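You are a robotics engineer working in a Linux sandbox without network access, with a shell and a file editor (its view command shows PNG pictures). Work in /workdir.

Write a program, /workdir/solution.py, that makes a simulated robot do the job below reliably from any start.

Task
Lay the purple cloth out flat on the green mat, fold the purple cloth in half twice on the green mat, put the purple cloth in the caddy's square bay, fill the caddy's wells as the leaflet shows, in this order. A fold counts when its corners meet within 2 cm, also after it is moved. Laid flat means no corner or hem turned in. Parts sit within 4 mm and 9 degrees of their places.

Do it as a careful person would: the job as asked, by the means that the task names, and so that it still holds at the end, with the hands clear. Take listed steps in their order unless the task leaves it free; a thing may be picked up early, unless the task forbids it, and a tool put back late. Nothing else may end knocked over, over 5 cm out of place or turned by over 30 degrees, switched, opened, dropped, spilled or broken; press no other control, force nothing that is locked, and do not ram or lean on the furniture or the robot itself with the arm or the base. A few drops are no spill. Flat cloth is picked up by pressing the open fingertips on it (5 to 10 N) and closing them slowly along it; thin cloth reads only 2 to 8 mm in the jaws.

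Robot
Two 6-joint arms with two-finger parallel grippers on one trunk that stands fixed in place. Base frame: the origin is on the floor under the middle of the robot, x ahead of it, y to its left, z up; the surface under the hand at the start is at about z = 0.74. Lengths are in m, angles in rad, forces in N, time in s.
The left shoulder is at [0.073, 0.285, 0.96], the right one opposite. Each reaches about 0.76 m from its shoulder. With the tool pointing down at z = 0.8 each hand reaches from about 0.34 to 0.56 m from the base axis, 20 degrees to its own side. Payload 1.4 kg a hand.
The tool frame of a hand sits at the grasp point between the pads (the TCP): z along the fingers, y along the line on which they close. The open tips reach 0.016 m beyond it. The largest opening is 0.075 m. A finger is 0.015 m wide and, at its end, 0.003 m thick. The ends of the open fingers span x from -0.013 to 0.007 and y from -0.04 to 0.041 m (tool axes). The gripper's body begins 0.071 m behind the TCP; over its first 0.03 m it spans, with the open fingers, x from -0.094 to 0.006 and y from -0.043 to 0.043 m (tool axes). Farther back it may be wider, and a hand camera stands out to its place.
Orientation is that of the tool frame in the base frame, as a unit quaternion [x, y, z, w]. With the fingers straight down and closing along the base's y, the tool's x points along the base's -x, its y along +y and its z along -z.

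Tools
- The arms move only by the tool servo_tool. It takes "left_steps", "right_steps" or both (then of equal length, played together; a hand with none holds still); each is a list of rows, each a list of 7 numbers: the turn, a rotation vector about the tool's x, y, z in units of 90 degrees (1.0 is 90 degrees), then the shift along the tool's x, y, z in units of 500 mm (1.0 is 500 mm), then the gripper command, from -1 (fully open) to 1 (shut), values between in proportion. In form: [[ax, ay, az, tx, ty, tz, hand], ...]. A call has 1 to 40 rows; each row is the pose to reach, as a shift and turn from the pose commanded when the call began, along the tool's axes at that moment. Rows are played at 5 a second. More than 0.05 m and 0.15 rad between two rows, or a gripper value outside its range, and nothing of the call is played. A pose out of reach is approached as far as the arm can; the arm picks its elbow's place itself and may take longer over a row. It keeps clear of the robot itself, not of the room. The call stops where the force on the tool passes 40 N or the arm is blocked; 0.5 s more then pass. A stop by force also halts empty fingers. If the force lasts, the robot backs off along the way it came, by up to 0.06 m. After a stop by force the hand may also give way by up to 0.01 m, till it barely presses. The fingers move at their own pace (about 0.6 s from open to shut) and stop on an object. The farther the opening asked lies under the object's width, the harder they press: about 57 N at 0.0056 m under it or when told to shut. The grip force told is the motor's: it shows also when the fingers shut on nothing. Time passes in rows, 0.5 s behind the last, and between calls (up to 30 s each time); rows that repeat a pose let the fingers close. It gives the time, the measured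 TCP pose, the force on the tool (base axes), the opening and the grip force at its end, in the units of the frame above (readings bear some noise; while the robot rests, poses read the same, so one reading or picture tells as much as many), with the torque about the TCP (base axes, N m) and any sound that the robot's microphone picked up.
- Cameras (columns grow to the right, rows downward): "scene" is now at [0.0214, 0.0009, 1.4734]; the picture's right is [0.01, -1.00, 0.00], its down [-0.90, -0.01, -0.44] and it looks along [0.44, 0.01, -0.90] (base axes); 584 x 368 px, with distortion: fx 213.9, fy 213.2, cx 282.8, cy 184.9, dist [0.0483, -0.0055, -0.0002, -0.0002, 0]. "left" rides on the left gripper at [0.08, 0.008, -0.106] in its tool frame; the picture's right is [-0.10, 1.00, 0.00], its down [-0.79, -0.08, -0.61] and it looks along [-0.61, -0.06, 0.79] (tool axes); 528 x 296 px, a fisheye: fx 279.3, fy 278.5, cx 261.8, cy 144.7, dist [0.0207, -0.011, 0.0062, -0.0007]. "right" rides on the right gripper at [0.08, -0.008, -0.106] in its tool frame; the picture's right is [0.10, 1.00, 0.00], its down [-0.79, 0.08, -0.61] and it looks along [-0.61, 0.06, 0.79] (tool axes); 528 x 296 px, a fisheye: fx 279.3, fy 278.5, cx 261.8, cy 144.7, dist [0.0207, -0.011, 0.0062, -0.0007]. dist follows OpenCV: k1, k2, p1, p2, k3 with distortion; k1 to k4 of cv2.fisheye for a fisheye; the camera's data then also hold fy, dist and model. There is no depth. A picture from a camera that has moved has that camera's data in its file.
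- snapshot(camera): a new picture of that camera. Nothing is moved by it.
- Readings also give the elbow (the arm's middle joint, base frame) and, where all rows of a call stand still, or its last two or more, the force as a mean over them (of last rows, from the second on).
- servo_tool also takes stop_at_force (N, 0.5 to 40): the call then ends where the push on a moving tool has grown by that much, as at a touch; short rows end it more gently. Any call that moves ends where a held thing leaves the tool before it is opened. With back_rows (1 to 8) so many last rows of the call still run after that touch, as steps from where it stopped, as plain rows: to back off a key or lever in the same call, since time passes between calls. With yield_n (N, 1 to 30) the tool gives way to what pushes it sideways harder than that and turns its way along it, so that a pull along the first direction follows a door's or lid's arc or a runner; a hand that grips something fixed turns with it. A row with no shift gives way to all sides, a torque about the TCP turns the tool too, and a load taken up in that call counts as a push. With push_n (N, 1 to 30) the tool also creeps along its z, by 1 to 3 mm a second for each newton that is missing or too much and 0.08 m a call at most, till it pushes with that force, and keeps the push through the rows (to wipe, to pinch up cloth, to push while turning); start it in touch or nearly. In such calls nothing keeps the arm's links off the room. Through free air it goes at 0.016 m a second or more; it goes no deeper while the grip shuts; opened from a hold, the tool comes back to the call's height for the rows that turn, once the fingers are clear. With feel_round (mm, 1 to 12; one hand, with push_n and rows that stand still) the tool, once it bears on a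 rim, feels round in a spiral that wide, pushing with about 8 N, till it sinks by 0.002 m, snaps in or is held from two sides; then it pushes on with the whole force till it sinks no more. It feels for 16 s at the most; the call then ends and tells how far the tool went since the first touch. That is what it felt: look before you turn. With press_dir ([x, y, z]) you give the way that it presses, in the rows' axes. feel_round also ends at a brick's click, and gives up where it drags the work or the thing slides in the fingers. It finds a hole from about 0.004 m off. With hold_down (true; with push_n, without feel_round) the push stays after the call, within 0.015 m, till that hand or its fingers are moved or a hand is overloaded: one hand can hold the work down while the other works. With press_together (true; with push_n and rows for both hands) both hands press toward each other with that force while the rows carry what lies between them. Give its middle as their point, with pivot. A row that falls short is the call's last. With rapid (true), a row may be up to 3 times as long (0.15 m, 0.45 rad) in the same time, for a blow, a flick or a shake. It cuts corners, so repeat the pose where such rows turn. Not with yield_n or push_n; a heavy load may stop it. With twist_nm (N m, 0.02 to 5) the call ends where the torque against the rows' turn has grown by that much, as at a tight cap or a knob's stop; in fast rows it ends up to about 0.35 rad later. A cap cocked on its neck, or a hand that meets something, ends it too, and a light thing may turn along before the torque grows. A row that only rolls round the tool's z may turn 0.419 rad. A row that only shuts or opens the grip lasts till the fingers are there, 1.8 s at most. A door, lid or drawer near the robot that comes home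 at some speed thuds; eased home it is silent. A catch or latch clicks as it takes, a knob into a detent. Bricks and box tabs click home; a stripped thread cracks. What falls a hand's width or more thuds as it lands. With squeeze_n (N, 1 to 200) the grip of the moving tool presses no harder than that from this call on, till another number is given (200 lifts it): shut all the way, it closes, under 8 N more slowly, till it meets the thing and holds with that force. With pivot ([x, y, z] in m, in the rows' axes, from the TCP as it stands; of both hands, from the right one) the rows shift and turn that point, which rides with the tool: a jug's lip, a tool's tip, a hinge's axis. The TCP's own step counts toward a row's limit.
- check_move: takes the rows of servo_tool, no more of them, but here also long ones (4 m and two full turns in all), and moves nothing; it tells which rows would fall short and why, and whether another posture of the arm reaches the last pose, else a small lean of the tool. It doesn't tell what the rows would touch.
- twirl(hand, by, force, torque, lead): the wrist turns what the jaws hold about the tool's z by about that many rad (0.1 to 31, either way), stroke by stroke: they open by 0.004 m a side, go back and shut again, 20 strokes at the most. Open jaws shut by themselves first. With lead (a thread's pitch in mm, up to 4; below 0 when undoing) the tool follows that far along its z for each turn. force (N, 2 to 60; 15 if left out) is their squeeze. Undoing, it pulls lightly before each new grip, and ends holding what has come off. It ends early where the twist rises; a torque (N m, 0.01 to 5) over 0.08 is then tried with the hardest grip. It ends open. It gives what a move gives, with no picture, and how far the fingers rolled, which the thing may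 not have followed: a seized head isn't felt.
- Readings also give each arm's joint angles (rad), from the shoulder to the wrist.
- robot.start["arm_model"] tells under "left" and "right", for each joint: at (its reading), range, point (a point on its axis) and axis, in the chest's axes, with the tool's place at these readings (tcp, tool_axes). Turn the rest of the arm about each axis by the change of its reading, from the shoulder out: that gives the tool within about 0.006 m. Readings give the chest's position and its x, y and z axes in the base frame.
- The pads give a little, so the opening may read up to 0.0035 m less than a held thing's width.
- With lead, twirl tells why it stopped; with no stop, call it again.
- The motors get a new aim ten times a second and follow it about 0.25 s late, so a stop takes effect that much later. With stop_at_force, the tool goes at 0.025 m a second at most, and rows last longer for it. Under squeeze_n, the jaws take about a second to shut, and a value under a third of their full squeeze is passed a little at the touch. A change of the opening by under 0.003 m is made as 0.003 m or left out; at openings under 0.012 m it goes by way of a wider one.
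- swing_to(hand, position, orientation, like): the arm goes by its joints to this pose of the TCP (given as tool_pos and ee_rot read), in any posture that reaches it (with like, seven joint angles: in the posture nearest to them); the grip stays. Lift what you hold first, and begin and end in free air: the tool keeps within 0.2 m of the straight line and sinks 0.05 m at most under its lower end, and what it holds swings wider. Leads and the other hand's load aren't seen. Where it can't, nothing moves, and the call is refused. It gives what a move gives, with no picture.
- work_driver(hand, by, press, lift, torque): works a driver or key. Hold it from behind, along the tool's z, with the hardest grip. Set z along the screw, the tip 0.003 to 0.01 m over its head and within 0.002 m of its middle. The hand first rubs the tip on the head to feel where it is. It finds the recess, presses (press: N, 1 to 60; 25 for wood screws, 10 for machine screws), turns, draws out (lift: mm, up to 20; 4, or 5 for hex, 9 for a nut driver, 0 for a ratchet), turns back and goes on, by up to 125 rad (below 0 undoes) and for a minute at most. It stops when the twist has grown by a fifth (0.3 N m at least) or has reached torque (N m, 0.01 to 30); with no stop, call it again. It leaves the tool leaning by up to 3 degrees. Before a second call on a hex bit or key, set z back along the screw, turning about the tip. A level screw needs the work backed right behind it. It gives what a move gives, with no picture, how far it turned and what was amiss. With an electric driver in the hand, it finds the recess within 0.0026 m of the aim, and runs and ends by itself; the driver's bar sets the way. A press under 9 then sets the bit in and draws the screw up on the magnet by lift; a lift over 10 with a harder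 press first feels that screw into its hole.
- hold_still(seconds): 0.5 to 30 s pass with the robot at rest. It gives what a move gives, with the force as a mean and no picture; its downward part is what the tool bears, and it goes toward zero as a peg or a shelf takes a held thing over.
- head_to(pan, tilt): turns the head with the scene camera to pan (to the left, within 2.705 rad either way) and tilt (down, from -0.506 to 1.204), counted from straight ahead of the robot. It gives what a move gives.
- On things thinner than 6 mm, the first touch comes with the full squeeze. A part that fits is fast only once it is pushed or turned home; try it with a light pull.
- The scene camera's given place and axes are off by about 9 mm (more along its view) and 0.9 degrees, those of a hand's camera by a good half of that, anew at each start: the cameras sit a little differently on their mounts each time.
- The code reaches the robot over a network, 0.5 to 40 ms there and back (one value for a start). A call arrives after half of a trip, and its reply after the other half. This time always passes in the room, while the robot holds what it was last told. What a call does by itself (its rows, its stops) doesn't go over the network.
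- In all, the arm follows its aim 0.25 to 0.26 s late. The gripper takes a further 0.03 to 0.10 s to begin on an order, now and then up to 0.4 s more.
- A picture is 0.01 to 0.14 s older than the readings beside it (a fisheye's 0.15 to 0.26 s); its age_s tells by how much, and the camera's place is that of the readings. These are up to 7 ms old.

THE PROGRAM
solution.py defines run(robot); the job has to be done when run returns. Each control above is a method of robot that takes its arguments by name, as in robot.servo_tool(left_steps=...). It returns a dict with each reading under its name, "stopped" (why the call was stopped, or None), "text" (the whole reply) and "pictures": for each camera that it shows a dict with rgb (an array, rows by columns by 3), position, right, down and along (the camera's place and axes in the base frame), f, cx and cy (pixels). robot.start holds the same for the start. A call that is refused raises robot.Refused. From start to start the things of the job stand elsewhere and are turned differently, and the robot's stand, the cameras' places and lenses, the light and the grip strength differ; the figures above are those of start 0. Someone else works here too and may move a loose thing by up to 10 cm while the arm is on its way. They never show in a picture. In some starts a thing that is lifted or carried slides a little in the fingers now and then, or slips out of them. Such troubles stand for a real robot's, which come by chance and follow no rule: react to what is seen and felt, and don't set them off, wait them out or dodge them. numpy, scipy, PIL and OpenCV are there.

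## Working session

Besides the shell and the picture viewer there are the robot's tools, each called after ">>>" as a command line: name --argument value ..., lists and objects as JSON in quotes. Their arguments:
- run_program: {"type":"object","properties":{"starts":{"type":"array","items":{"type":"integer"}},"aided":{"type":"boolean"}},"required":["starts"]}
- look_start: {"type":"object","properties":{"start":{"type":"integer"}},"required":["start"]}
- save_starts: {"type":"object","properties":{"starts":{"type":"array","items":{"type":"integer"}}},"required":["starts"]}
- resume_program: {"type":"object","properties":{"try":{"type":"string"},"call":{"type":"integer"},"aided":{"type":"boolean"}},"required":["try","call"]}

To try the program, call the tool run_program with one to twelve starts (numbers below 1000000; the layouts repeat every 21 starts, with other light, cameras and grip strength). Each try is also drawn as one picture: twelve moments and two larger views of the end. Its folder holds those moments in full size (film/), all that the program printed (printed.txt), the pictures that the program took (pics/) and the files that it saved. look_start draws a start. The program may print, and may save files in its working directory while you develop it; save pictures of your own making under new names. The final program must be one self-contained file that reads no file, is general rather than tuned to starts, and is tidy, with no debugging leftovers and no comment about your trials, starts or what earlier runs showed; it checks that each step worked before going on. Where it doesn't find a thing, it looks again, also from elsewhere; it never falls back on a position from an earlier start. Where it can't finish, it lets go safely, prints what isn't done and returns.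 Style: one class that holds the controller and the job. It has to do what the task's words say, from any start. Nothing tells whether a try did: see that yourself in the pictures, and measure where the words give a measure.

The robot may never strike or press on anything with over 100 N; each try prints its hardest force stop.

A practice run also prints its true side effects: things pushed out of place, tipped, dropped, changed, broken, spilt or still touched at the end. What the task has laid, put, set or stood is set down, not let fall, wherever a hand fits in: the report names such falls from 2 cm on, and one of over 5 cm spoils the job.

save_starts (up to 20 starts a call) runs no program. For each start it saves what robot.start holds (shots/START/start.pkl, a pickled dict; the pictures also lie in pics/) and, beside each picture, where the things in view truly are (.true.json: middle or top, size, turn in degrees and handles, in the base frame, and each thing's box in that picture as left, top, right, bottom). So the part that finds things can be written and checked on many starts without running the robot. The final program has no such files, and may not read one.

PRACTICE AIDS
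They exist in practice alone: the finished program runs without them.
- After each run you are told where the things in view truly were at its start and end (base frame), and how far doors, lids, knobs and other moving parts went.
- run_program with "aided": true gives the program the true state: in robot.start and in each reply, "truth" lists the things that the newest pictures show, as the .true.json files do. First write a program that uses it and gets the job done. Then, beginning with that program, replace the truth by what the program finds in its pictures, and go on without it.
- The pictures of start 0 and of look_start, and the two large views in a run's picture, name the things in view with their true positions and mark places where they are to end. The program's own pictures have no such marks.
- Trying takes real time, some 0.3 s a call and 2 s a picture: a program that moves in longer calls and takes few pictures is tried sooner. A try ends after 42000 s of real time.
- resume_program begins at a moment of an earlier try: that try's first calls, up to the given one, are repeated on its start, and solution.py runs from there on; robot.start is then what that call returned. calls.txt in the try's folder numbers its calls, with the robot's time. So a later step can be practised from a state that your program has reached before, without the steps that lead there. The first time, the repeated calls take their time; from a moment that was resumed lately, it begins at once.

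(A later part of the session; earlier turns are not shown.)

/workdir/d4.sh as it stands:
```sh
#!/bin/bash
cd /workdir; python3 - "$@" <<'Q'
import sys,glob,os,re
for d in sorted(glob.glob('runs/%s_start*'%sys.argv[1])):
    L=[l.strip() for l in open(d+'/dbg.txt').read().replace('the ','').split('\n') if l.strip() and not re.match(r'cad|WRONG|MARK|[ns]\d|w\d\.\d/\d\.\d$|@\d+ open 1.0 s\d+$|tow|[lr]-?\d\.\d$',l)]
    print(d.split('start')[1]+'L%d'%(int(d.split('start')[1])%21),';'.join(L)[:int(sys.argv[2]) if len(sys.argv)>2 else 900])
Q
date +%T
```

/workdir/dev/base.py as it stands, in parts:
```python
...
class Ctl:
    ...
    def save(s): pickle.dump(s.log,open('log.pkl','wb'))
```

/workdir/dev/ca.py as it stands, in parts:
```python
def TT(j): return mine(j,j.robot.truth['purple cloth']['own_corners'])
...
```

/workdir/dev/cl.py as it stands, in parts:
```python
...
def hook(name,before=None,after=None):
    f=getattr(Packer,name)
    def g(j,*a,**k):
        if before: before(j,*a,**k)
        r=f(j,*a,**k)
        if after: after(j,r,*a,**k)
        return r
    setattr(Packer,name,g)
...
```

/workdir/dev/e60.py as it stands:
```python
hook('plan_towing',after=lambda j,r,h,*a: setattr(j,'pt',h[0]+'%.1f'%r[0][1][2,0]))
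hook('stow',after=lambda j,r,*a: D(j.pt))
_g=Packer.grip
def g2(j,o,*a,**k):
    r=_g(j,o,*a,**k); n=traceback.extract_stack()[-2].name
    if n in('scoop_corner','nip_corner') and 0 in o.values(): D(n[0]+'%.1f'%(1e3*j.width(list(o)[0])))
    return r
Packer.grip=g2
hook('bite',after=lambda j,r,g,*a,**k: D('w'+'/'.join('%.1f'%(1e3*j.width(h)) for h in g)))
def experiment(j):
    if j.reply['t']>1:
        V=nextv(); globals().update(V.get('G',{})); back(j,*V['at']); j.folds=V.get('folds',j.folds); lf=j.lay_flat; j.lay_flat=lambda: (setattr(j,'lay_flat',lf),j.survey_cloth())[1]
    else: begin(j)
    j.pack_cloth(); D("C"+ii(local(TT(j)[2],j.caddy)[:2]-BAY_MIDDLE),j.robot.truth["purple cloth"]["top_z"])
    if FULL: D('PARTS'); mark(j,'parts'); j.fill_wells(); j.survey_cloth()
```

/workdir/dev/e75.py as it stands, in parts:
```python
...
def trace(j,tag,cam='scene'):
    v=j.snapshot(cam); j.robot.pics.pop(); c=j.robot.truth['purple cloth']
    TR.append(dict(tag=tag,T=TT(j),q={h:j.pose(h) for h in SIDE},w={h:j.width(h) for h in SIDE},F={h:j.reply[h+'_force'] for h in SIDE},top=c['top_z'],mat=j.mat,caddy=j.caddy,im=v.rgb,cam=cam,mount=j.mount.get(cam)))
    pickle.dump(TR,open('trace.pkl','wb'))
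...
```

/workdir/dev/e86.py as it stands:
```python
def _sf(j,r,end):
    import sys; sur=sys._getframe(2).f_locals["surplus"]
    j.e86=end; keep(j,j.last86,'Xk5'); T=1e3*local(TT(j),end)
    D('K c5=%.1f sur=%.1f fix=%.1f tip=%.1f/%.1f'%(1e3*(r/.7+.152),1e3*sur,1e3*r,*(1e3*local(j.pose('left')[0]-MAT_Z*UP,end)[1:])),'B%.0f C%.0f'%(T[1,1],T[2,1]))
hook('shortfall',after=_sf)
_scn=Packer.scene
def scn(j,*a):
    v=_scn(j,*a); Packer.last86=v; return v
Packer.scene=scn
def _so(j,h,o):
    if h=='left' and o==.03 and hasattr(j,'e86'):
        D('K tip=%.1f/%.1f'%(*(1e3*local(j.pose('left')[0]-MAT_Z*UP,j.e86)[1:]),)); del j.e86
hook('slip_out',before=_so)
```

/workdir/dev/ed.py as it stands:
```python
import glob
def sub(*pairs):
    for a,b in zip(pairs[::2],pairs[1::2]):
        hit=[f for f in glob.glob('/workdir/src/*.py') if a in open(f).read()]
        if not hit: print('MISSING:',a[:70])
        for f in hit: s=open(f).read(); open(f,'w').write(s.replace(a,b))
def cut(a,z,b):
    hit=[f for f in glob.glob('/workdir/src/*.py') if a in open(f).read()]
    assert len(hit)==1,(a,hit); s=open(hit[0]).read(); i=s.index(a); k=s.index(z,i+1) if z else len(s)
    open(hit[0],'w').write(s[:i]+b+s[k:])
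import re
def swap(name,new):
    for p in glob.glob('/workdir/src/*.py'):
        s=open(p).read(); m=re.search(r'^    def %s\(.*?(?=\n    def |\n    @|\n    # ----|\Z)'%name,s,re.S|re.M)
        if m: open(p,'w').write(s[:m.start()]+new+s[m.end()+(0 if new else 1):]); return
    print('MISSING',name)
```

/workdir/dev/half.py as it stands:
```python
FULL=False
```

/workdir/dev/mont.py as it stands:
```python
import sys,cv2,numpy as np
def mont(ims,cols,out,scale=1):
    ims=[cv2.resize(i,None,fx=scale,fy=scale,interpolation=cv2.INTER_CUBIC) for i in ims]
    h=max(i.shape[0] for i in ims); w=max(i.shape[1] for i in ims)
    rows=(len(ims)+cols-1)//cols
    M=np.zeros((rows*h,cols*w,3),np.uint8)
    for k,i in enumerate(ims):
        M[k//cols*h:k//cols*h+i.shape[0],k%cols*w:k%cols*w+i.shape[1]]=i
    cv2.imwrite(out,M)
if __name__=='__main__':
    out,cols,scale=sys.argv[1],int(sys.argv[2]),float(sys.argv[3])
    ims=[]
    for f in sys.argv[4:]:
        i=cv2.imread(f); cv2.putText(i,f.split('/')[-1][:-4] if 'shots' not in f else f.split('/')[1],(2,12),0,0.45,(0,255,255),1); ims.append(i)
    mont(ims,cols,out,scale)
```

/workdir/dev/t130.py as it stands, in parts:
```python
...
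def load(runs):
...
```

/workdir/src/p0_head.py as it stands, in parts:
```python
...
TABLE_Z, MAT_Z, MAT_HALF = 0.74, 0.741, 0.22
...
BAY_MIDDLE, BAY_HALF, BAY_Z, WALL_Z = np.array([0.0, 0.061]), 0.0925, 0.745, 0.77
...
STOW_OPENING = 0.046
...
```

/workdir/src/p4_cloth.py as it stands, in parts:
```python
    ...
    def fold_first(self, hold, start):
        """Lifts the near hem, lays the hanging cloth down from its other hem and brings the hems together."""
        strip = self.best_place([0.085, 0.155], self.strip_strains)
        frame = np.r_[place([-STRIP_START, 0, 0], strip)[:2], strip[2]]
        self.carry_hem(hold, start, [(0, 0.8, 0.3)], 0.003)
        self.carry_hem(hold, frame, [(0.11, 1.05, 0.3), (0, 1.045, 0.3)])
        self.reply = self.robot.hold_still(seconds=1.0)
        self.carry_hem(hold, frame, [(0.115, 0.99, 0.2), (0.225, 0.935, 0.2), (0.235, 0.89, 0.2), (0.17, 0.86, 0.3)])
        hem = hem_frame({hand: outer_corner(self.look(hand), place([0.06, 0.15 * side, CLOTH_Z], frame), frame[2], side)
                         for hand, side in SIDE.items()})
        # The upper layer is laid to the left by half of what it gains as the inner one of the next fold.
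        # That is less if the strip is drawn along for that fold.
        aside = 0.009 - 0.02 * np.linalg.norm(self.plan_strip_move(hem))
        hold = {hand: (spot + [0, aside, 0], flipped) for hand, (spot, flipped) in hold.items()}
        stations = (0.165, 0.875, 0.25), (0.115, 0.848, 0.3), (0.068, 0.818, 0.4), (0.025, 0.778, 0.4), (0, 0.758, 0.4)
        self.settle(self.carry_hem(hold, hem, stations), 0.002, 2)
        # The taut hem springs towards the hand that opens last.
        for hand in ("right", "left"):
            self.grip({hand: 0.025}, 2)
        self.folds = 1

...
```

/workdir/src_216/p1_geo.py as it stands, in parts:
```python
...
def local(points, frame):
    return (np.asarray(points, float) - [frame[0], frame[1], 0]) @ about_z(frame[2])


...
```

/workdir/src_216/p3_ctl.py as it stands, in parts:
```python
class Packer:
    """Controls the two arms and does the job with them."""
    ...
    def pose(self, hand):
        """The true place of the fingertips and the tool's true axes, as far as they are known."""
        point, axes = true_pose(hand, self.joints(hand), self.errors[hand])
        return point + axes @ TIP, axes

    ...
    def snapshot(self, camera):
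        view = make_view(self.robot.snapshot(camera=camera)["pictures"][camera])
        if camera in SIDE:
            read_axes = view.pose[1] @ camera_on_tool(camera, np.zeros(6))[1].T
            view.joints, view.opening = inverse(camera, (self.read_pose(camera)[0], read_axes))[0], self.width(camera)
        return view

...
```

>>> resume_program --try "226_start666" --call 152 --aided true

```text
start 666: the program ran to its end; ended at 315 s after 46 calls; force stops 0; side effects: none; picture: runs/227_start666/film.png
truly, at the start (base frame, m): purple cloth middle [0.52, 0.054, 0.749], its own corners [[0.604, -0.013, 0.762], [0.348, 0.118, 0.766], [0.402, 0.103, 0.748], [0.69, 0.069, 0.743]], 43% lying open; green mat top [0.606, 0.336, 0.741], turned -97.0 degrees; caddy's square bay top [0.577, -0.143, 0.745], turned -97.0 degrees; wax tin middle [0.334, -0.17, 0.76], turned -175.0 degrees; chrome paste tin middle [0.393, -0.343, 0.76], turned -31.0 degrees; alloy polish bottle middle [0.401, -0.262, 0.782], turned 119.0 degrees; touch-up paint bottle middle [0.326, -0.303, 0.77], turned -99.0 degrees; visor spray bottle middle [0.313, -0.243, 0.785], turned 140.0 degrees; saddle soap bottle middle [0.358, -0.074, 0.78], turned 42.0 degrees; spoke brush middle [0.417, -0.145, 0.777], turned -44.0 degrees; caddy middle [0.57, -0.203, 0.755], turned -97.0 degrees
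truly, at the end (base frame, m):
```

>>> resume_program --try "226_start650" --call 137 --aided true

```text
start 650: the program ran to its end; ended at 283 s after 44 calls; force stops 0; side effects: none; picture: runs/228_start650/film.png
truly, at the start (base frame, m): purple cloth middle [0.516, -0.191, 0.749], its own corners [[0.617, -0.229, 0.762], [0.333, -0.183, 0.766], [0.389, -0.181, 0.748], [0.674, -0.124, 0.743]], 43% lying open; green mat top [0.511, 0.104, 0.741], turned -79.0 degrees; caddy's square bay top [0.631, -0.36, 0.745], turned -79.0 degrees; wax tin middle [0.493, -0.434, 0.76], turned -71.0 degrees; chrome paste tin middle [0.487, -0.528, 0.76], turned -114.0 degrees; alloy polish bottle middle [0.471, -0.35, 0.782], turned 72.0 degrees; touch-up paint bottle middle [0.429, -0.458, 0.77], turned 133.0 degrees; visor spray bottle middle [0.402, -0.535, 0.785], turned 51.0 degrees; saddle soap bottle middle [0.359, -0.311, 0.78], turned 93.0 degrees; spoke brush middle [0.479, -0.604, 0.777], turned 114.0 degrees
truly, at the end (base frame, m):
```

>>> resume_program --try "226_start661" --call 146 --aided true

```text
start 661: the program ran to its end; ended at 297 s after 45 calls; force stops 0; side effects: none; picture: runs/229_start661/film.png
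truly, at the start (base frame, m): purple cloth middle [0.482, 0.069, 0.749], its own corners [[0.571, 0.008, 0.762], [0.306, 0.12, 0.766], [0.362, 0.109, 0.748], [0.652, 0.096, 0.743]], 43% lying open; green mat top [0.548, 0.356, 0.741], turned -93.0 degrees; caddy's square bay top [0.554, -0.123, 0.745], turned -93.0 degrees; wax tin middle [0.314, -0.125, 0.76], turned -27.0 degrees; chrome paste tin middle [0.35, -0.248, 0.76], turned -39.0 degrees; alloy polish bottle middle [0.312, -0.05, 0.782], turned 32.0 degrees; touch-up paint bottle middle [0.354, -0.328, 0.77], turned 153.0 degrees; visor spray bottle middle [0.404, -0.327, 0.785], turned -62.0 degrees; saddle soap bottle middle [0.417, -0.05, 0.78], turned 150.0 degrees; spoke brush middle [0.394, -0.154, 0.777], turned 117.0 degrees; caddy middle [0.551, -0.184, 0.755], turned -93.0 degrees; polishing kit leaflet middle [0.779, -0.16, 0.873], turned -96.0 degrees
truly, at the end (base frame, m):
```

```bash
cd /workdir && for r in 227 228 229; do cat runs/${r}_*/dbg.txt; done; cd dev; python3 t135.py '22[789]_*' XBay 3 0.85
```

```text
666
@2 A8/8 B-2/-1 D-1/-12 M22
w8.6
J0 C-78/59/3 B-82/54/11 A-77/72/15 D-93/42/29 M34
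J1 C-78/59/3 B-82/55/10 A-78/72/14 D-94/42/30 M34
J2 C-78/59/3 B-82/57/11 A-79/77/13 D-94/48/34 M33
J3 C-78/59/3 B-82/58/11 A-79/78/13 D-94/48/34 M34
Jend C-78/59/3 B-82/58/11 A-78/79/13 D-95/51/33 M33
C(-78 59) top 0.782
r-0.5
@41 A0/20 B-5/-2 D-17/-8 M33
C(-78 59) 0.782
MARK end 41 t 309
650
@2 A2/-4 B-2/6 D3/-9 M16
w8.8
J0 C-81/66/3 B-85/72/11 A-85/63/16 D-83/50/22 M22
J1 C-81/66/3 B-84/74/11 A-86/66/15 D-84/54/22 M20
J2 C-81/66/3 B-84/82/9 A-84/78/15 D-83/69/21 M16
J3 C-81/66/3 B-84/82/9 A-84/80/15 D-83/71/21 M16
Jend C-81/66/3 B-84/82/9 A-84/80/15 D-83/71/21 M16
C(-81 66) top 0.787
r-0.4
@39 A-3/15 B-3/17 D-2/6 M17
C(-81 66) 0.787
MARK end 39 t 278
661
@2 A9/15 B0/5 D-3/1 M18
w8.6
J0 C-86/59/6 B-86/60/13 A-84/71/16 D-90/54/28 M18
J1 C-86/58/6 B-87/60/13 A-85/71/15 D-91/54/29 M18
J2 C-86/59/6 B-87/60/13 A-85/71/15 D-93/58/30 M15
J3 C-86/59/6 B-87/60/13 A-85/71/15 D-93/58/30 M15
Jend C-86/59/6 B-87/60/13 A-85/71/15 D-92/59/29 M14
C(-86 59) top 0.779
r-0.5
@40 A0/12 B-1/0 D-6/-1 M14
C(-86 59) 0.779
MARK end 40 t 292
```

View /workdir/view/a.png

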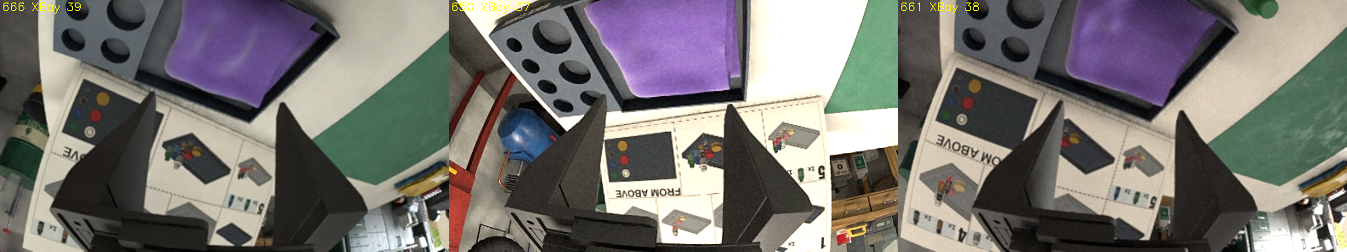

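```bash
cd /workdir/dev && cat > t142.py <<'Q'
import pickle,numpy as np,sys
from scipy.optimize import minimize
np.set_printoptions(precision=1,suppress=True,linewidth=200)
R=[r for r in pickle.load(open('stow.pkl','rb')) if r['w']>7]; g=lambda k:np.array([r[k] for r in R],float); print(len(R))
f=g('fBy'); W=np.maximum(g('M0'),g('M1'))
for a,b in ((0,4),(5,6),(7,8),(9,10),(11,17)):
    s=(f>=a)&(f<=b); print(a,b,s.sum(),*['%s %.1f±%.1f'%(k,g(k)[s].mean(),g(k)[s].std()) for k in 'M0 M1 By0 ADy0 my0 my1 ADx0 mx0'.split()],(W[s]>20).sum())
N='Bx By ADx ADy mx my'.split(); Z=np.array([g(n+k) for k in '01' for n in N]).T
def back(c):
    B,d,m=c[:,0:2],c[:,2:4],c[:,4:6]; P=np.stack([m+B/2+d/2,B,m+B/2-d/2,0*B],1); return np.linalg.norm(P[:,:,None]-P[:,None],axis=-1).max((1,2))
rng=np.random.default_rng(0)
for name,s in (('all',f>-9),('tow',g('tow')>100),('near',(g('tow')<100)&(g('dist')<500)),('far',(g('tow')<100)&(g('dist')>500))):
    Y=Z[s].copy(); old=g('run')[s]<220; mv=g('tow')[s]-110
    Y[:,[4,10]]+=(old*.028*mv)[:,None]; Y[:,[5,11]]+=(old*.036*mv)[:,None]
    S=rng.multivariate_normal(Y.mean(0),np.cov(Y.T),30000)
    def p(u):
        d=np.array([u[0],u[1],u[2],-u[1],u[3],u[4]]); a=np.maximum(back(S[:,:6]+d),back(S[:,6:]+d)); return 100*np.mean(1/(1+np.exp(-(a-20)*3)))
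    o=minimize(p,np.zeros(5),method='Powell',options=dict(xtol=.1,ftol=1e-3)); print(name,s.sum(),'fBy %.1f'%f[s].mean(),Y.mean(0),Y.std(0),'%.1f -> %.1f'%(p(np.zeros(5)),o.fun),'Bx By ADx mx my',o.x)
Q
python3 t142.py
```

```text
82
0 4 10 M0 15.5±4.0 M1 18.3±5.7 By0 3.2±2.1 ADy0 11.5±5.0 my0 0.5±4.0 my1 0.9±5.6 ADx0 7.2±2.9 mx0 3.5±3.9 2
5 6 20 M0 13.5±3.4 M1 14.8±3.9 By0 5.4±2.8 ADy0 8.9±5.8 my0 -0.0±3.2 my1 2.1±5.7 ADx0 0.9±5.5 mx0 3.2±4.1 2
7 8 14 M0 12.2±2.7 M1 13.2±2.6 By0 7.2±1.9 ADy0 6.3±5.4 my0 0.5±2.7 my1 1.4±4.1 ADx0 1.2±4.7 mx0 3.6±3.8 1
9 10 21 M0 12.8±4.0 M1 13.8±4.1 By0 8.9±3.0 ADy0 4.1±3.5 my0 -0.1±3.6 my1 -0.6±4.8 ADx0 1.8±6.2 mx0 2.7±5.3 2
11 17 17 M0 14.6±3.7 M1 15.2±2.4 By0 11.9±2.8 ADy0 0.9±4.2 my0 0.0±3.5 my1 -1.6±5.1 ADx0 0.8±7.0 mx0 2.4±5.1 1
all 82 fBy 7.9 [-1.   7.7  1.9  5.9  2.9 -0.1 -0.7  7.  -1.7  7.6 -1.4  0.2] [4.1 3.9 6.  5.9 4.6 3.3 3.6 4.8 5.  6.3 5.1 5. ] 13.3 -> 12.4 Bx By ADx mx my [-1.   0.9 -1.6 -0.6 -0.3]
tow 34 fBy 7.0 [-0.8  7.5  1.1  4.6  4.6  1.4 -0.9  6.4 -0.8  6.7 -0.9  0.3] [4.3 3.5 6.7 6.  4.3 2.7 3.1 4.1 5.6 6.8 5.  4.5] 13.8 -> 11.9 Bx By ADx mx my [-2.   1.3 -1.5 -2.  -0.4]
near 30 fBy 7.9 [-2.   7.3  3.2  8.1  2.1 -0.5 -1.   7.  -1.9  9.2 -0.7  2.1] [3.9 4.4 5.7 6.2 4.1 3.2 4.  5.7 5.  5.8 4.5 4.5] 16.2 -> 13.6 Bx By ADx mx my [ 1.4  1.8 -2.2 -0.4 -1.2]
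far 18 fBy 9.6 [ 0.3  8.5  1.4  4.7  1.1 -2.1  0.2  7.9 -3.3  6.6 -3.3 -3.2] [3.3 3.3 4.5 4.1 5.  3.3 3.5 4.3 2.6 5.5 5.7 4.8] 13.2 -> 9.5 Bx By ADx mx my [-1.3 -0.3 -0.8  1.4  2.9]
```

```bash
cd /workdir && python3 - <<'Q'
import sys; sys.path.insert(0,'dev')
from ed import *
sub('aside = 0.009 - 0.02 * np.linalg.norm','aside = 0.0115 - 0.016 * np.linalg.norm')
Q
cat > dev/e92.py <<'Q'
def bayc(j,t):
    j.snapshot('scene'); T=1e3*(local(TT(j),j.caddy)-[*BAY_MIDDLE,MAT_Z]); H=1e3*(local(j.pose('right')[0],j.caddy)-[*BAY_MIDDLE,MAT_Z])
    j.__dict__.setdefault('trace',[]).append(np.r_[T,[H]]); np.save('trace.npy',j.trace)
_carry=Packer.carry
def carry(j,routes,step=.02):
    if sys._getframe(1).f_code.co_name!='stow' or 'right' not in routes: return _carry(j,routes,step)
    r=routes['right']; y=np.array([local(p[0],j.caddy)[1]-BAY_MIDDLE[1] for p in r]); bayc(j,0)
    cuts=[0,2]+[int(np.abs(y-a).argmin()) for a in (.2,.13,.05,0)]+[len(r)]; cuts[2]=max(cuts[2],3)
    for a,b in zip(cuts,cuts[1:]): _carry(j,{'right':r[a:b]},step); bayc(j,0)
Packer.carry=carry
hook('bite',before=lambda j,*a: j.folds==2 and (setattr(j,'trace',[]),bayc(j,0)))
hook('slip_out',after=lambda j,r,h,o: o==STOW_OPENING and bayc(j,0))
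Q
./mk.sh dev/cl.py dev/pa.py dev/ca.py dev/half.py dev/e60.py dev/e86.py dev/e92.py; cat > dev/t143.py <<'Q'
import glob,sys,numpy as np
np.set_printoptions(precision=1,suppress=True,linewidth=200)
X=[]
for r in sys.argv[1].split(','):
  for f in sorted(glob.glob('/workdir/runs/%s_*/trace.npy'%r)):
    T=np.load(f); s=int(f.split('start')[1].split('/')[0]); A,B,C,D=T[:,:4,:2].transpose(1,0,2); c=np.c_[B-C,A-D,(A+D-B-C)/2]; d=np.diff(c,axis=0); X.append(d)
    if len(sys.argv)>2: print(s,'L%d'%(s%21),*['%s %s'%(n,' '.join('%.0f/%.0f'%tuple(v) for v in d[:,i:i+2])) for n,i in(('|B',0),('|AD',2),('|m',4))])
X=np.array(X); print('Bx By ADx ADy mx my')
for i in range(X.shape[1]): print(i,X[:,i].mean(0),X[:,i].std(0),'cum',X[:,:i+1].sum(1).std(0))
print(X.sum(1).mean(0))
Q
```

```text
NO ATTR last86 2227
NO ATTR trace 2240
NO ATTR pt 2211
```

>>> run_program --starts '[671,672,673,675,676,678,680,683,684,687,689,691]' --aided true

```text
start 671: the program ran to its end; ended at 288 s after 184 calls; force stops 0; side effects: none; picture: runs/230_start671/film.png
truly, at the start (base frame, m): purple cloth middle [0.516, -0.191, 0.749], its own corners [[0.617, -0.229, 0.762], [0.333, -0.183, 0.766], [0.389, -0.181, 0.748], [0.674, -0.124, 0.743]], 43% lying open; green mat top [0.511, 0.104, 0.741], turned -79.0 degrees; caddy's square bay top [0.631, -0.36, 0.745], turned -79.0 degrees; wax tin middle [0.493, -0.434, 0.76], turned -71.0 degrees; chrome paste tin middle [0.487, -0.528, 0.76], turned -114.0 degrees; alloy polish bottle middle [0.471, -0.35, 0.782], turned 72.0 degrees; touch-up paint bottle middle [0.429, -0.458, 0.77], turned 133.0 degrees; visor spray bottle middle [0.402, -0.535, 0.785], turned 51.0 degrees; saddle soap bottle middle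 [0.359, -0.311, 0.78], turned 93.0 degrees; spoke brush middle [0.479, -0.603, 0.777], turned 114.0 degrees
truly, at the end (base frame, m):

start 672: the program ran to its end; ended at 283 s after 187 calls; force stops 0; side effects: none; picture: runs/230_start672/film.png
truly, at the start (base frame, m): purple cloth middle [0.394, -0.103, 0.749], its own corners [[0.497, -0.137, 0.762], [0.211, -0.103, 0.766], [0.267, -0.099, 0.748], [0.549, -0.03, 0.743]], 43% lying open; green mat top [0.376, 0.191, 0.741], turned -77.0 degrees; caddy's square bay top [0.517, -0.268, 0.745], turned -77.0 degrees; wax tin middle [0.316, -0.39, 0.76], turned 96.0 degrees; chrome paste tin middle [0.383, -0.455, 0.76], turned -109.0 degrees; alloy polish bottle middle [0.378, -0.337, 0.782], turned -143.0 degrees; touch-up paint bottle middle [0.245, -0.412, 0.77], turned -130.0 degrees; visor spray bottle middle [0.303, -0.475, 0.785], turned 6.0 degrees; saddle soap bottle middle [0.279, -0.329, 0.78], turned 141.0 degrees; spoke brush middle [0.241, -0.201, 0.777], turned -31.0 degrees; caddy middle [0.531, -0.327, 0.755], turned -77.0 degrees
truly, at the end (base frame, m):

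start 673: the program ran to its end; ended at 275 s after 182 calls; force stops 0; side effects: none; picture: runs/230_start673/film.png
truly, at the start (base frame, m): purple cloth middle [0.424, -0.208, 0.749], its own corners [[0.522, -0.254, 0.762], [0.242, -0.185, 0.766], [0.299, -0.187, 0.748], [0.587, -0.154, 0.743]], 43% lying open; green mat top [0.443, 0.086, 0.741], turned -84.0 degrees; caddy's square bay top [0.526, -0.386, 0.745], turned -84.0 degrees; wax tin middle [0.265, -0.42, 0.76], turned 27.0 degrees; chrome paste tin middle [0.364, -0.424, 0.76], turned 151.0 degrees; alloy polish bottle middle [0.278, -0.541, 0.782], turned 158.0 degrees; touch-up paint bottle middle [0.348, -0.5, 0.77], turned -160.0 degrees; visor spray bottle middle [0.312, -0.651, 0.785], turned 32.0 degrees; saddle soap bottle middle [0.374, -0.335, 0.78], turned 28.0 degrees; spoke brush middle [0.405, -0.608, 0.777], turned 71.0 degrees; caddy middle [0.532, -0.446, 0.755], turned -84.0 degrees
truly, at the end (base frame, m):

start 675: the program ran to its end; ended at 303 s after 195 calls; force stops 0; side effects: none; picture: runs/230_start675/film.png
truly, at the start (base frame, m): purple cloth middle [0.547, 0.027, 0.749], its own corners [[0.631, -0.041, 0.762], [0.375, 0.091, 0.766], [0.43, 0.075, 0.748], [0.718, 0.041, 0.743]], 43% lying open; green mat top [0.633, 0.309, 0.741], turned -97.0 degrees; caddy's square bay top [0.605, -0.17, 0.745], turned -97.0 degrees; wax tin middle [0.457, -0.186, 0.76], turned -97.0 degrees; chrome paste tin middle [0.376, -0.358, 0.76], turned -109.0 degrees; alloy polish bottle middle [0.419, -0.284, 0.782], turned -168.0 degrees; touch-up paint bottle middle [0.451, -0.083, 0.77], turned -45.0 degrees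; visor spray bottle middle [0.367, -0.117, 0.785], turned 2.0 degrees; saddle soap bottle middle [0.354, -0.186, 0.78], turned 33.0 degrees; spoke brush middle [0.329, -0.271, 0.777], turned 82.0 degrees
truly, at the end (base frame, m):

start 676: the program ran to its end; ended at 321 s after 198 calls; force stops 0; side effects: none; picture: runs/230_start676/film.png
truly, at the start (base frame, m): purple cloth middle [0.485, 0.067, 0.749], its own corners [[0.561, -0.01, 0.762], [0.322, 0.151, 0.766], [0.375, 0.129, 0.748], [0.656, 0.061, 0.743]], 43% lying open; green mat top [0.604, 0.336, 0.741], turned -104.0 degrees; caddy's square bay top [0.519, -0.136, 0.745], turned -104.0 degrees; wax tin middle [0.35, -0.135, 0.76], turned 37.0 degrees; chrome paste tin middle [0.296, -0.302, 0.76], turned -45.0 degrees; alloy polish bottle middle [0.336, -0.237, 0.782], turned -118.0 degrees; touch-up paint bottle middle [0.283, -0.121, 0.77], turned 80.0 degrees; visor spray bottle middle [0.225, -0.309, 0.785], turned 80.0 degrees; saddle soap bottle middle [0.289, -0.025, 0.78], turned -131.0 degrees; spoke brush middle [0.202, -0.25, 0.777], turned 137.0 degrees; caddy middle [0.504, -0.195, 0.755], turned -104.0 degrees; polishing kit leaflet middle [0.752, -0.222, 0.873], turned -105.0 degrees
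truly, at the end (base frame, m):

start 678: the program ran to its end; ended at 281 s after 189 calls; force stops 0; side effects: none; picture: runs/230_start678/film.png
truly, at the start (base frame, m): purple cloth middle [0.402, -0.211, 0.749], its own corners [[0.491, -0.272, 0.762], [0.225, -0.161, 0.766], [0.281, -0.172, 0.748], [0.571, -0.183, 0.743]], 43% lying open; green mat top [0.465, 0.076, 0.741], turned -92.0 degrees; caddy's square bay top [0.475, -0.403, 0.745], turned -92.0 degrees; wax tin middle [0.285, -0.437, 0.76], turned 117.0 degrees; chrome paste tin middle [0.298, -0.593, 0.76], turned 167.0 degrees; alloy polish bottle middle [0.216, -0.639, 0.782], turned -40.0 degrees; touch-up paint bottle middle [0.237, -0.309, 0.77], turned 69.0 degrees; visor spray bottle middle [0.25, -0.529, 0.785], turned 114.0 degrees; saddle soap bottle middle [0.312, -0.524, 0.78], turned -96.0 degrees; spoke brush middle [0.217, -0.38, 0.777], turned -76.0 degrees; caddy middle [0.473, -0.464, 0.755], turned -92.0 degrees
truly, at the end (base frame, m):

start 680: the program ran to its end; ended at 341 s after 215 calls; force stops 0; side effects: none; picture: runs/230_start680/film.png
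truly, at the start (base frame, m): purple cloth middle [0.429, 0.107, 0.749], its own corners [[0.517, 0.046, 0.762], [0.253, 0.159, 0.766], [0.308, 0.148, 0.748], [0.598, 0.133, 0.743]], 43% lying open; green mat top [0.495, 0.394, 0.741], turned -93.0 degrees; caddy's square bay top [0.5, -0.085, 0.745], turned -93.0 degrees; wax tin middle [0.306, -0.125, 0.76], turned 164.0 degrees; chrome paste tin middle [0.352, -0.001, 0.76], turned 111.0 degrees; alloy polish bottle middle [0.244, -0.031, 0.782], turned 36.0 degrees; touch-up paint bottle middle [0.243, -0.194, 0.77], turned -21.0 degrees; visor spray bottle middle [0.348, -0.193, 0.785], turned 21.0 degrees; saddle soap bottle middle [0.261, -0.256, 0.78], turned -136.0 degrees; spoke brush middle [0.338, -0.313, 0.777], turned -81.0 degrees; caddy middle [0.496, -0.146, 0.755], turned -93.0 degrees
truly, at the end (base frame, m):

start 683: the program ran to its end; ended at 285 s after 187 calls; force stops 0; side effects: none; picture: runs/230_start683/film.png
truly, at the start (base frame, m): purple cloth middle [0.531, -0.209, 0.749], its own corners [[0.628, -0.255, 0.762], [0.349, -0.187, 0.766], [0.405, -0.189, 0.748], [0.693, -0.155, 0.743]], 43% lying open; green mat top [0.549, 0.085, 0.741], turned -83.0 degrees; caddy's square bay top [0.633, -0.387, 0.745], turned -83.0 degrees; wax tin middle [0.412, -0.489, 0.76], turned 68.0 degrees; chrome paste tin middle [0.462, -0.358, 0.76], turned -9.0 degrees; alloy polish bottle middle [0.499, -0.573, 0.782], turned 27.0 degrees; touch-up paint bottle middle [0.444, -0.639, 0.77], turned 32.0 degrees; visor spray bottle middle [0.435, -0.583, 0.785], turned -165.0 degrees; saddle soap bottle middle [0.396, -0.343, 0.78], turned -105.0 degrees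; spoke brush middle [0.495, -0.501, 0.777], turned 171.0 degrees
truly, at the end (base frame, m):

start 684: the program ran to its end; ended at 280 s after 187 calls; force stops 0; side effects: none; picture: runs/230_start684/film.png
truly, at the start (base frame, m): purple cloth middle [0.425, -0.22, 0.749], its own corners [[0.515, -0.279, 0.762], [0.247, -0.174, 0.766], [0.303, -0.184, 0.748], [0.593, -0.188, 0.743]], 43% lying open; green mat top [0.481, 0.069, 0.741], turned -91.0 degrees; caddy's square bay top [0.502, -0.41, 0.745], turned -91.0 degrees; wax tin middle [0.354, -0.432, 0.76], turned -89.0 degrees; chrome paste tin middle [0.328, -0.62, 0.76], turned 100.0 degrees; alloy polish bottle middle [0.352, -0.337, 0.782], turned -26.0 degrees; touch-up paint bottle middle [0.353, -0.501, 0.77], turned -58.0 degrees; visor spray bottle middle [0.258, -0.597, 0.785], turned 107.0 degrees; saddle soap bottle middle [0.259, -0.447, 0.78], turned 88.0 degrees; spoke brush middle [0.245, -0.385, 0.777], turned -16.0 degrees; caddy middle [0.501, -0.471, 0.755], turned -91.0 degrees
truly, at the end (base frame, m):

start 687: the program ran to its end; ended at 300 s after 195 calls; force stops 0; side effects: none; picture: runs/230_start687/film.png
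truly, at the start (base frame, m): purple cloth middle [0.52, 0.054, 0.749], its own corners [[0.604, -0.013, 0.762], [0.348, 0.118, 0.766], [0.402, 0.103, 0.748], [0.69, 0.069, 0.743]], 43% lying open; green mat top [0.606, 0.336, 0.741], turned -97.0 degrees; caddy's square bay top [0.577, -0.143, 0.745], turned -97.0 degrees; wax tin middle [0.334, -0.17, 0.76], turned -175.0 degrees; chrome paste tin middle [0.393, -0.343, 0.76], turned -31.0 degrees; alloy polish bottle middle [0.401, -0.262, 0.782], turned 119.0 degrees; touch-up paint bottle middle [0.326, -0.303, 0.77], turned -99.0 degrees; visor spray bottle middle [0.313, -0.243, 0.785], turned 140.0 degrees; saddle soap bottle middle [0.358, -0.074, 0.78], turned 42.0 degrees; spoke brush middle [0.417, -0.145, 0.777], turned -44.0 degrees; caddy middle [0.57, -0.203, 0.755], turned -97.0 degrees
truly, at the end (base frame, m):

start 689: the program ran to its end; ended at 299 s after 201 calls; force stops 0; side effects: none; picture: runs/230_start689/film.png
truly, at the start (base frame, m): purple cloth middle [0.489, 0.094, 0.749], its own corners [[0.573, 0.027, 0.762], [0.317, 0.157, 0.766], [0.371, 0.142, 0.748], [0.659, 0.109, 0.743]], 43% lying open; green mat top [0.574, 0.376, 0.741], turned -97.0 degrees; caddy's square bay top [0.547, -0.103, 0.745], turned -97.0 degrees; wax tin middle [0.394, -0.046, 0.76], turned 115.0 degrees; chrome paste tin middle [0.305, -0.215, 0.76], turned 105.0 degrees; alloy polish bottle middle [0.362, -0.145, 0.782], turned 16.0 degrees; touch-up paint bottle middle [0.297, -0.124, 0.77], turned 53.0 degrees; visor spray bottle middle [0.376, -0.301, 0.785], turned -156.0 degrees; saddle soap bottle middle [0.306, -0.041, 0.78], turned -69.0 degrees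; spoke brush middle [0.387, -0.24, 0.777], turned -69.0 degrees; caddy middle [0.54, -0.163, 0.755], turned -97.0 degrees
truly, at the end (base frame, m):

start 691: the program ran to its end; ended at 322 s after 208 calls; force stops 0; side effects: none; picture: runs/230_start691/film.png
truly, at the start (base frame, m): purple cloth middle [0.477, 0.059, 0.749], its own corners [[0.584, 0.065, 0.762], [0.306, -0.009, 0.766], [0.357, 0.016, 0.748], [0.594, 0.184, 0.743]], 43% lying open; green mat top [0.352, 0.326, 0.741], turned -55.0 degrees; caddy's square bay top [0.651, -0.049, 0.745], turned -55.0 degrees; wax tin middle [0.549, -0.165, 0.76], turned -64.0 degrees; chrome paste tin middle [0.569, -0.356, 0.76], turned 127.0 degrees; alloy polish bottle middle [0.506, -0.255, 0.782], turned -2.0 degrees; touch-up paint bottle middle [0.423, -0.13, 0.77], turned 67.0 degrees; visor spray bottle middle [0.578, -0.227, 0.785], turned 84.0 degrees; saddle soap bottle middle [0.474, -0.201, 0.78], turned 53.0 degrees; spoke brush middle [0.474, -0.079, 0.777], turned 132.0 degrees
truly, at the end (base frame, m):
```

```bash
cd /workdir && ./d4.sh 230 500 | sed 's/ fix=[^ ]* tip=[^;]*//; s/K tip=[^;]*;//'; cd dev; python3 t143.py 230 v
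```

```text
671L20 @108 A-2/12 B0/7;w7.5;K c5=155.3 sur=4.9;@141 A-3/-1 B0/7 D-3/-7 M14;w9.0;@179 A-3/-6 B2/1 D0/-11 M12;C(-62 79) 0.781
672L0 @105 A-1/17 B2/10;w6.4;K c5=157.1 sur=8.7;@146 A2/12 B7/10 D0/9 M12;w7.4;@182 A-3/16 B6/13 D4/13 M16;C(-76 60) 0.778
673L1 @107 A1/13 B0/6;w6.8;K c5=149.6 sur=3.5;@139 A1/6 B3/7 D-2/0 M9;w8.6;@177 A-2/14 B4/10 D2/6 M14;C(-64 66) 0.779
675L3 @113 A9/15 B2/7;w7.5;K c5=151.0 sur=4.7;@154 A12/3 B1/8 D10/3 M12;w9.0;@190 A1/-2 B2/10 D0/-3 M13;C(-81 57) 0.779
676L4 @77 open 0.99 s289;@111 A2/13 B-3/9;w7.1;K c5=159.7 sur=6.8;@151 A6/15 B-4/9 D4/13 M16;w8.4;@193 A-1/20 B-5/11 D-2/19 M20;C(-76 53) 0.782
678L6 @80 open 0.99 s285;@110 A-3/11 B-2/6;w6.6;K c5=153.0 sur=1.5;@143 A4/8 B-2/6 D-1/-2 M11;w7.8;@184 A-2/18 B-1/12 D-2/7 M18;C(-68 64) 0.779
680L8 @77 open 0.99 s289;a corner of cloth was missed or bunched up;@102 open 0.98 s282;@135 A4/12 B-6/7;w7.4;K c5=151.4 sur=5.7;@174 A10/9 B-6/6 D7/5 M16;w9.0;@210 A-3/10 B-7/8 D-3/3 M11;C(-75 56) 0.782
683L11 @108 A-5/11 B-3/8;w4.6;K c5=156.5 sur=4.7;@145 A6/7 B-3/2 D-1/-12 M20;w7.7;@182 A1/6 B-1/0 D-2/-14 M20;C(-53 84) 0.78
684L12 @109 A-1/13 B-3/8;w4.9;K c5=155.0 sur=3.2;@145 A-2/0 B-2/7 D-4/-11 M18;w7.6;@182 A-6/6 B-2/4 D-12/-9 M16;C(-52 73) 0.78
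687L15 @76 open 0.99 s292;@111 A-18/12 B-4/8;w7.6;K c5=154.4 sur=6.9;@149 A-11/1 B-5/10 D1/5 M13;w8.4;@190 A-12/4 B0/11 D3/3 M15;C(-77 60) 0.778
689L17 @78 open 0.99 s293;@115 A-7/17 B-3/10;w7.0;K c5=159.8 sur=6.7;@156 A-2/5 B-2/8 D7/3 M10;w8.9;@196 A-4/12 B-1/13 D5/11 M13;C(-88 46) 0.783
691L19 w4.2;@90 open 0.91 s260 NOTFLAT;@125 A-2/23 B3/14;w6.8;K c5=159.3 sur=12.1;@166 A1/15 B4/14 D6/18 M19;w8.4;@203 A1/20 B8/14 D7/17 M20;C(-59 63) 0.782
16:54:57
671 L20 |B 0/-0 -1/0 1/-2 1/-0 0/-0 -0/-1 0/-4 1/1 |AD 0/2 -1/0 -0/-1 1/-1 -0/0 -2/-4 -0/3 -1/-1 |m -2/-2 2/-0 -1/-0 -1/2 -1/1 1/1 1/-4 0/1
672 L0 |B 0/1 -6/1 2/-0 2/1 1/2 -0/-1 -1/-2 0/0 |AD 0/2 -2/0 1/-1 -1/-2 -1/-1 -1/-1 -4/2 0/0 |m -1/-1 -1/-1 1/0 0/3 2/2 1/2 -1/-2 0/0
673 L1 |B 0/1 -2/0 1/-0 0/1 2/2 -1/-3 1/2 0/0 |AD -1/1 -3/-1 2/-0 -1/-1 -0/-1 -1/-5 -4/8 1/1 |m -0/0 -1/-0 -0/1 -0/2 0/2 -0/2 2/-3 -0/1
675 L3 |B -0/1 -1/1 -3/-1 -2/1 5/5 -2/-3 4/-1 -0/0 |AD 0/0 -0/1 0/-1 -1/-0 1/-3 3/5 -5/-4 -0/1 |m -4/-1 0/0 -1/2 -1/1 -2/-1 -5/-11 0/3 0/-0
676 L4 |B -0/2 -2/-1 -2/-3 -2/-0 4/6 -0/-4 1/3 0/-1 |AD 1/2 0/0 -1/-0 -1/-2 -0/-7 2/8 -1/1 -1/-1 |m -4/0 -2/1 -5/-0 -1/1 5/6 -3/-6 3/3 0/0
678 L6 |B 0/0 -2/-1 -0/3 1/1 2/3 -1/-2 1/2 0/0 |AD -0/1 -4/-1 0/0 1/-1 1/-2 0/-3 -2/6 -0/1 |m -1/0 -1/1 -1/0 -0/2 1/3 -2/2 -0/-2 0/-0
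680 L8 |B -0/2 -2/-2 -1/-2 -1/-0 2/4 -2/-4 3/3 0/0 |AD 2/2 -3/1 -1/-0 -1/-3 1/0 3/4 -2/-0 -1/-1 |m -5/1 -1/1 -1/1 -3/2 3/-1 -4/-6 1/1 -0/-1
683 L11 |B 1/3 -1/0 -0/-1 1/1 1/1 -0/-1 -1/-5 0/0 |AD 0/4 -4/1 3/1 2/-0 1/-3 -5/-5 -1/5 -0/-2 |m -3/-1 2/0 -1/-1 -1/1 -1/3 3/0 -3/-4 0/1
684 L12 |B 1/2 -1/-1 1/1 -0/1 3/-1 -2/-1 -1/-3 0/0 |AD 0/-1 -2/2 2/-1 1/-1 1/-2 2/-1 -0/9 1/-1 |m -2/1 2/-0 -3/2 -1/1 -1/2 -1/3 -0/-4 -1/0
687 L15 |B 0/0 -2/-0 -1/-1 -1/1 6/4 -1/-2 4/-1 -0/1 |AD 1/2 0/-1 0/-1 0/-3 -2/4 -0/3 -0/1 -0/1 |m -2/-2 -1/0 1/-1 0/1 -2/4 -2/-5 4/2 0/-0
689 L17 |B -0/1 0/0 -4/-1 -1/-1 5/5 -2/-1 5/3 -1/-0 |AD 1/1 0/-1 -1/-3 0/-2 -1/-0 1/2 1/2 0/-0 |m -2/-1 -1/1 -0/-1 -1/1 -1/6 -3/-6 6/4 0/0
691 L19 |B 0/0 -1/1 -0/0 2/2 2/-0 -1/-3 3/-7 -2/8 |AD 2/6 1/-2 -1/-0 -1/-1 -1/-1 -2/-5 -1/3 1/4 |m -2/-2 -2/0 1/0 -1/4 1/0 -1/1 4/-6 -3/5
Bx By ADx ADy mx my
0 [ 0.2  1.1  0.5  1.9 -2.4 -0.7] [0.5 0.9 0.7 1.7 1.3 1.2] cum [0.5 0.9 0.7 1.7 1.3 1.2]
1 [-1.7 -0.2 -1.5  0.  -0.3  0.3] [1.4 1.  1.7 1.1 1.3 0.7] cum [1.5 1.1 2.1 1.6 1.8 1.4]
2 [-0.6 -0.7  0.3 -0.7 -0.9  0.3] [1.7 1.5 1.3 0.9 1.5 1. ] cum [1.8 1.6 1.4 2.2 2.7 2. ]
3 [ 0.   0.6 -0.  -1.4 -0.7  1.8] [1.4 0.9 1.  0.9 0.9 1. ] cum [2.8 2.3 1.7 2.6 3.1 2.1]
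4 [ 2.7  2.4 -0.  -1.3  0.5  2.4] [1.6 2.1 1.1 2.5 1.9 2.2] cum [2.  2.1 1.7 2.8 2.2 2.3]
5 [-1.  -2.2  0.1 -0.1 -1.3 -1.9] [0.7 1.2 2.2 4.3 2.2 4.4] cum [2.1 2.2 2.6 3.4 4.1 4.9]
6 [ 1.6 -0.8 -1.7  3.   1.3 -1. ] [2.  3.4 1.6 3.3 2.4 3.2] cum [2.2 4.1 3.3 2.1 3.8 3.9]
7 [-0.1  0.7 -0.   0.2 -0.3  0.6] [0.7 2.1 0.7 1.6 1.  1.6] cum [1.8 3.2 3.3 2.3 3.6 3.6]
[ 1.1  0.9 -2.4  1.5 -4.1  1.9]
```

```bash
cd /workdir && for d in runs/*/; do n=$(basename $d); h=$(grep -h -E "heights = |STOW_ROUTE|STOW_WAY|TOW_HEIGHTS|stations = .*BAY" $d/solution.py 2>/dev/null | grep -v "np.inf" | tr -s ' ' | head -2 | tr '\n' ' '| cut -c1-170); echo "${n%%_*} $h"; done | sort -n | uniq -f1 | head -30; ls dev/*.md dev/*.txt 2>/dev/null; grep -l -i "bay" dev/e*.py | tr '\n' ' '
```

```text
004 
065  heights = [(0, max(body - 0.01, 0.033))] + [(0.5, part.height - 0.005)] * (part.neck < 1) 
066  heights = [(0, 0.034), (0.2, 0.6 * part.height), (0.6, part.height - 0.005)][:1 if part.profile is TIN else 3] 
074  heights = np.select([(cdist(inside, wells[:, :2]) < wells[:, 2] - part.radius + 0.002).any(1),  heights = [(0, 0.034), (0.2, 0.6 * part.height), (0.6, part.height - 0.00
099  heights = np.select([(cdist(inside, wells[:, :2]) < wells[:, 2] - part.radius + 0.002).any(1),  track, heights = towing_track(start, closing - bay[2], [-0.07, 0.225], 0)
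167  heights = np.select([(cdist(inside, wells[:, :2]) < wells[:, 2] - part.radius + 0.002).any(1),  end, oversteer, heights = [-0.07, 0.225, 0], 0, ((0.225, 0.26), (0.76, 0.
dev/count.txt
dev/old_p4_cloth.txt
dev/p4_with_tugs.py.txt
dev/par.txt
dev/run.txt
dev/v87.txt
dev/v88.txt
dev/variant.txt
dev/e1.py dev/e2.py dev/e42.py dev/e46.py dev/e50.py dev/e51.py dev/e60.py dev/e62.py dev/e67.py dev/e68.py dev/e69.py dev/e83.py dev/e91.py dev/e92.py 
```

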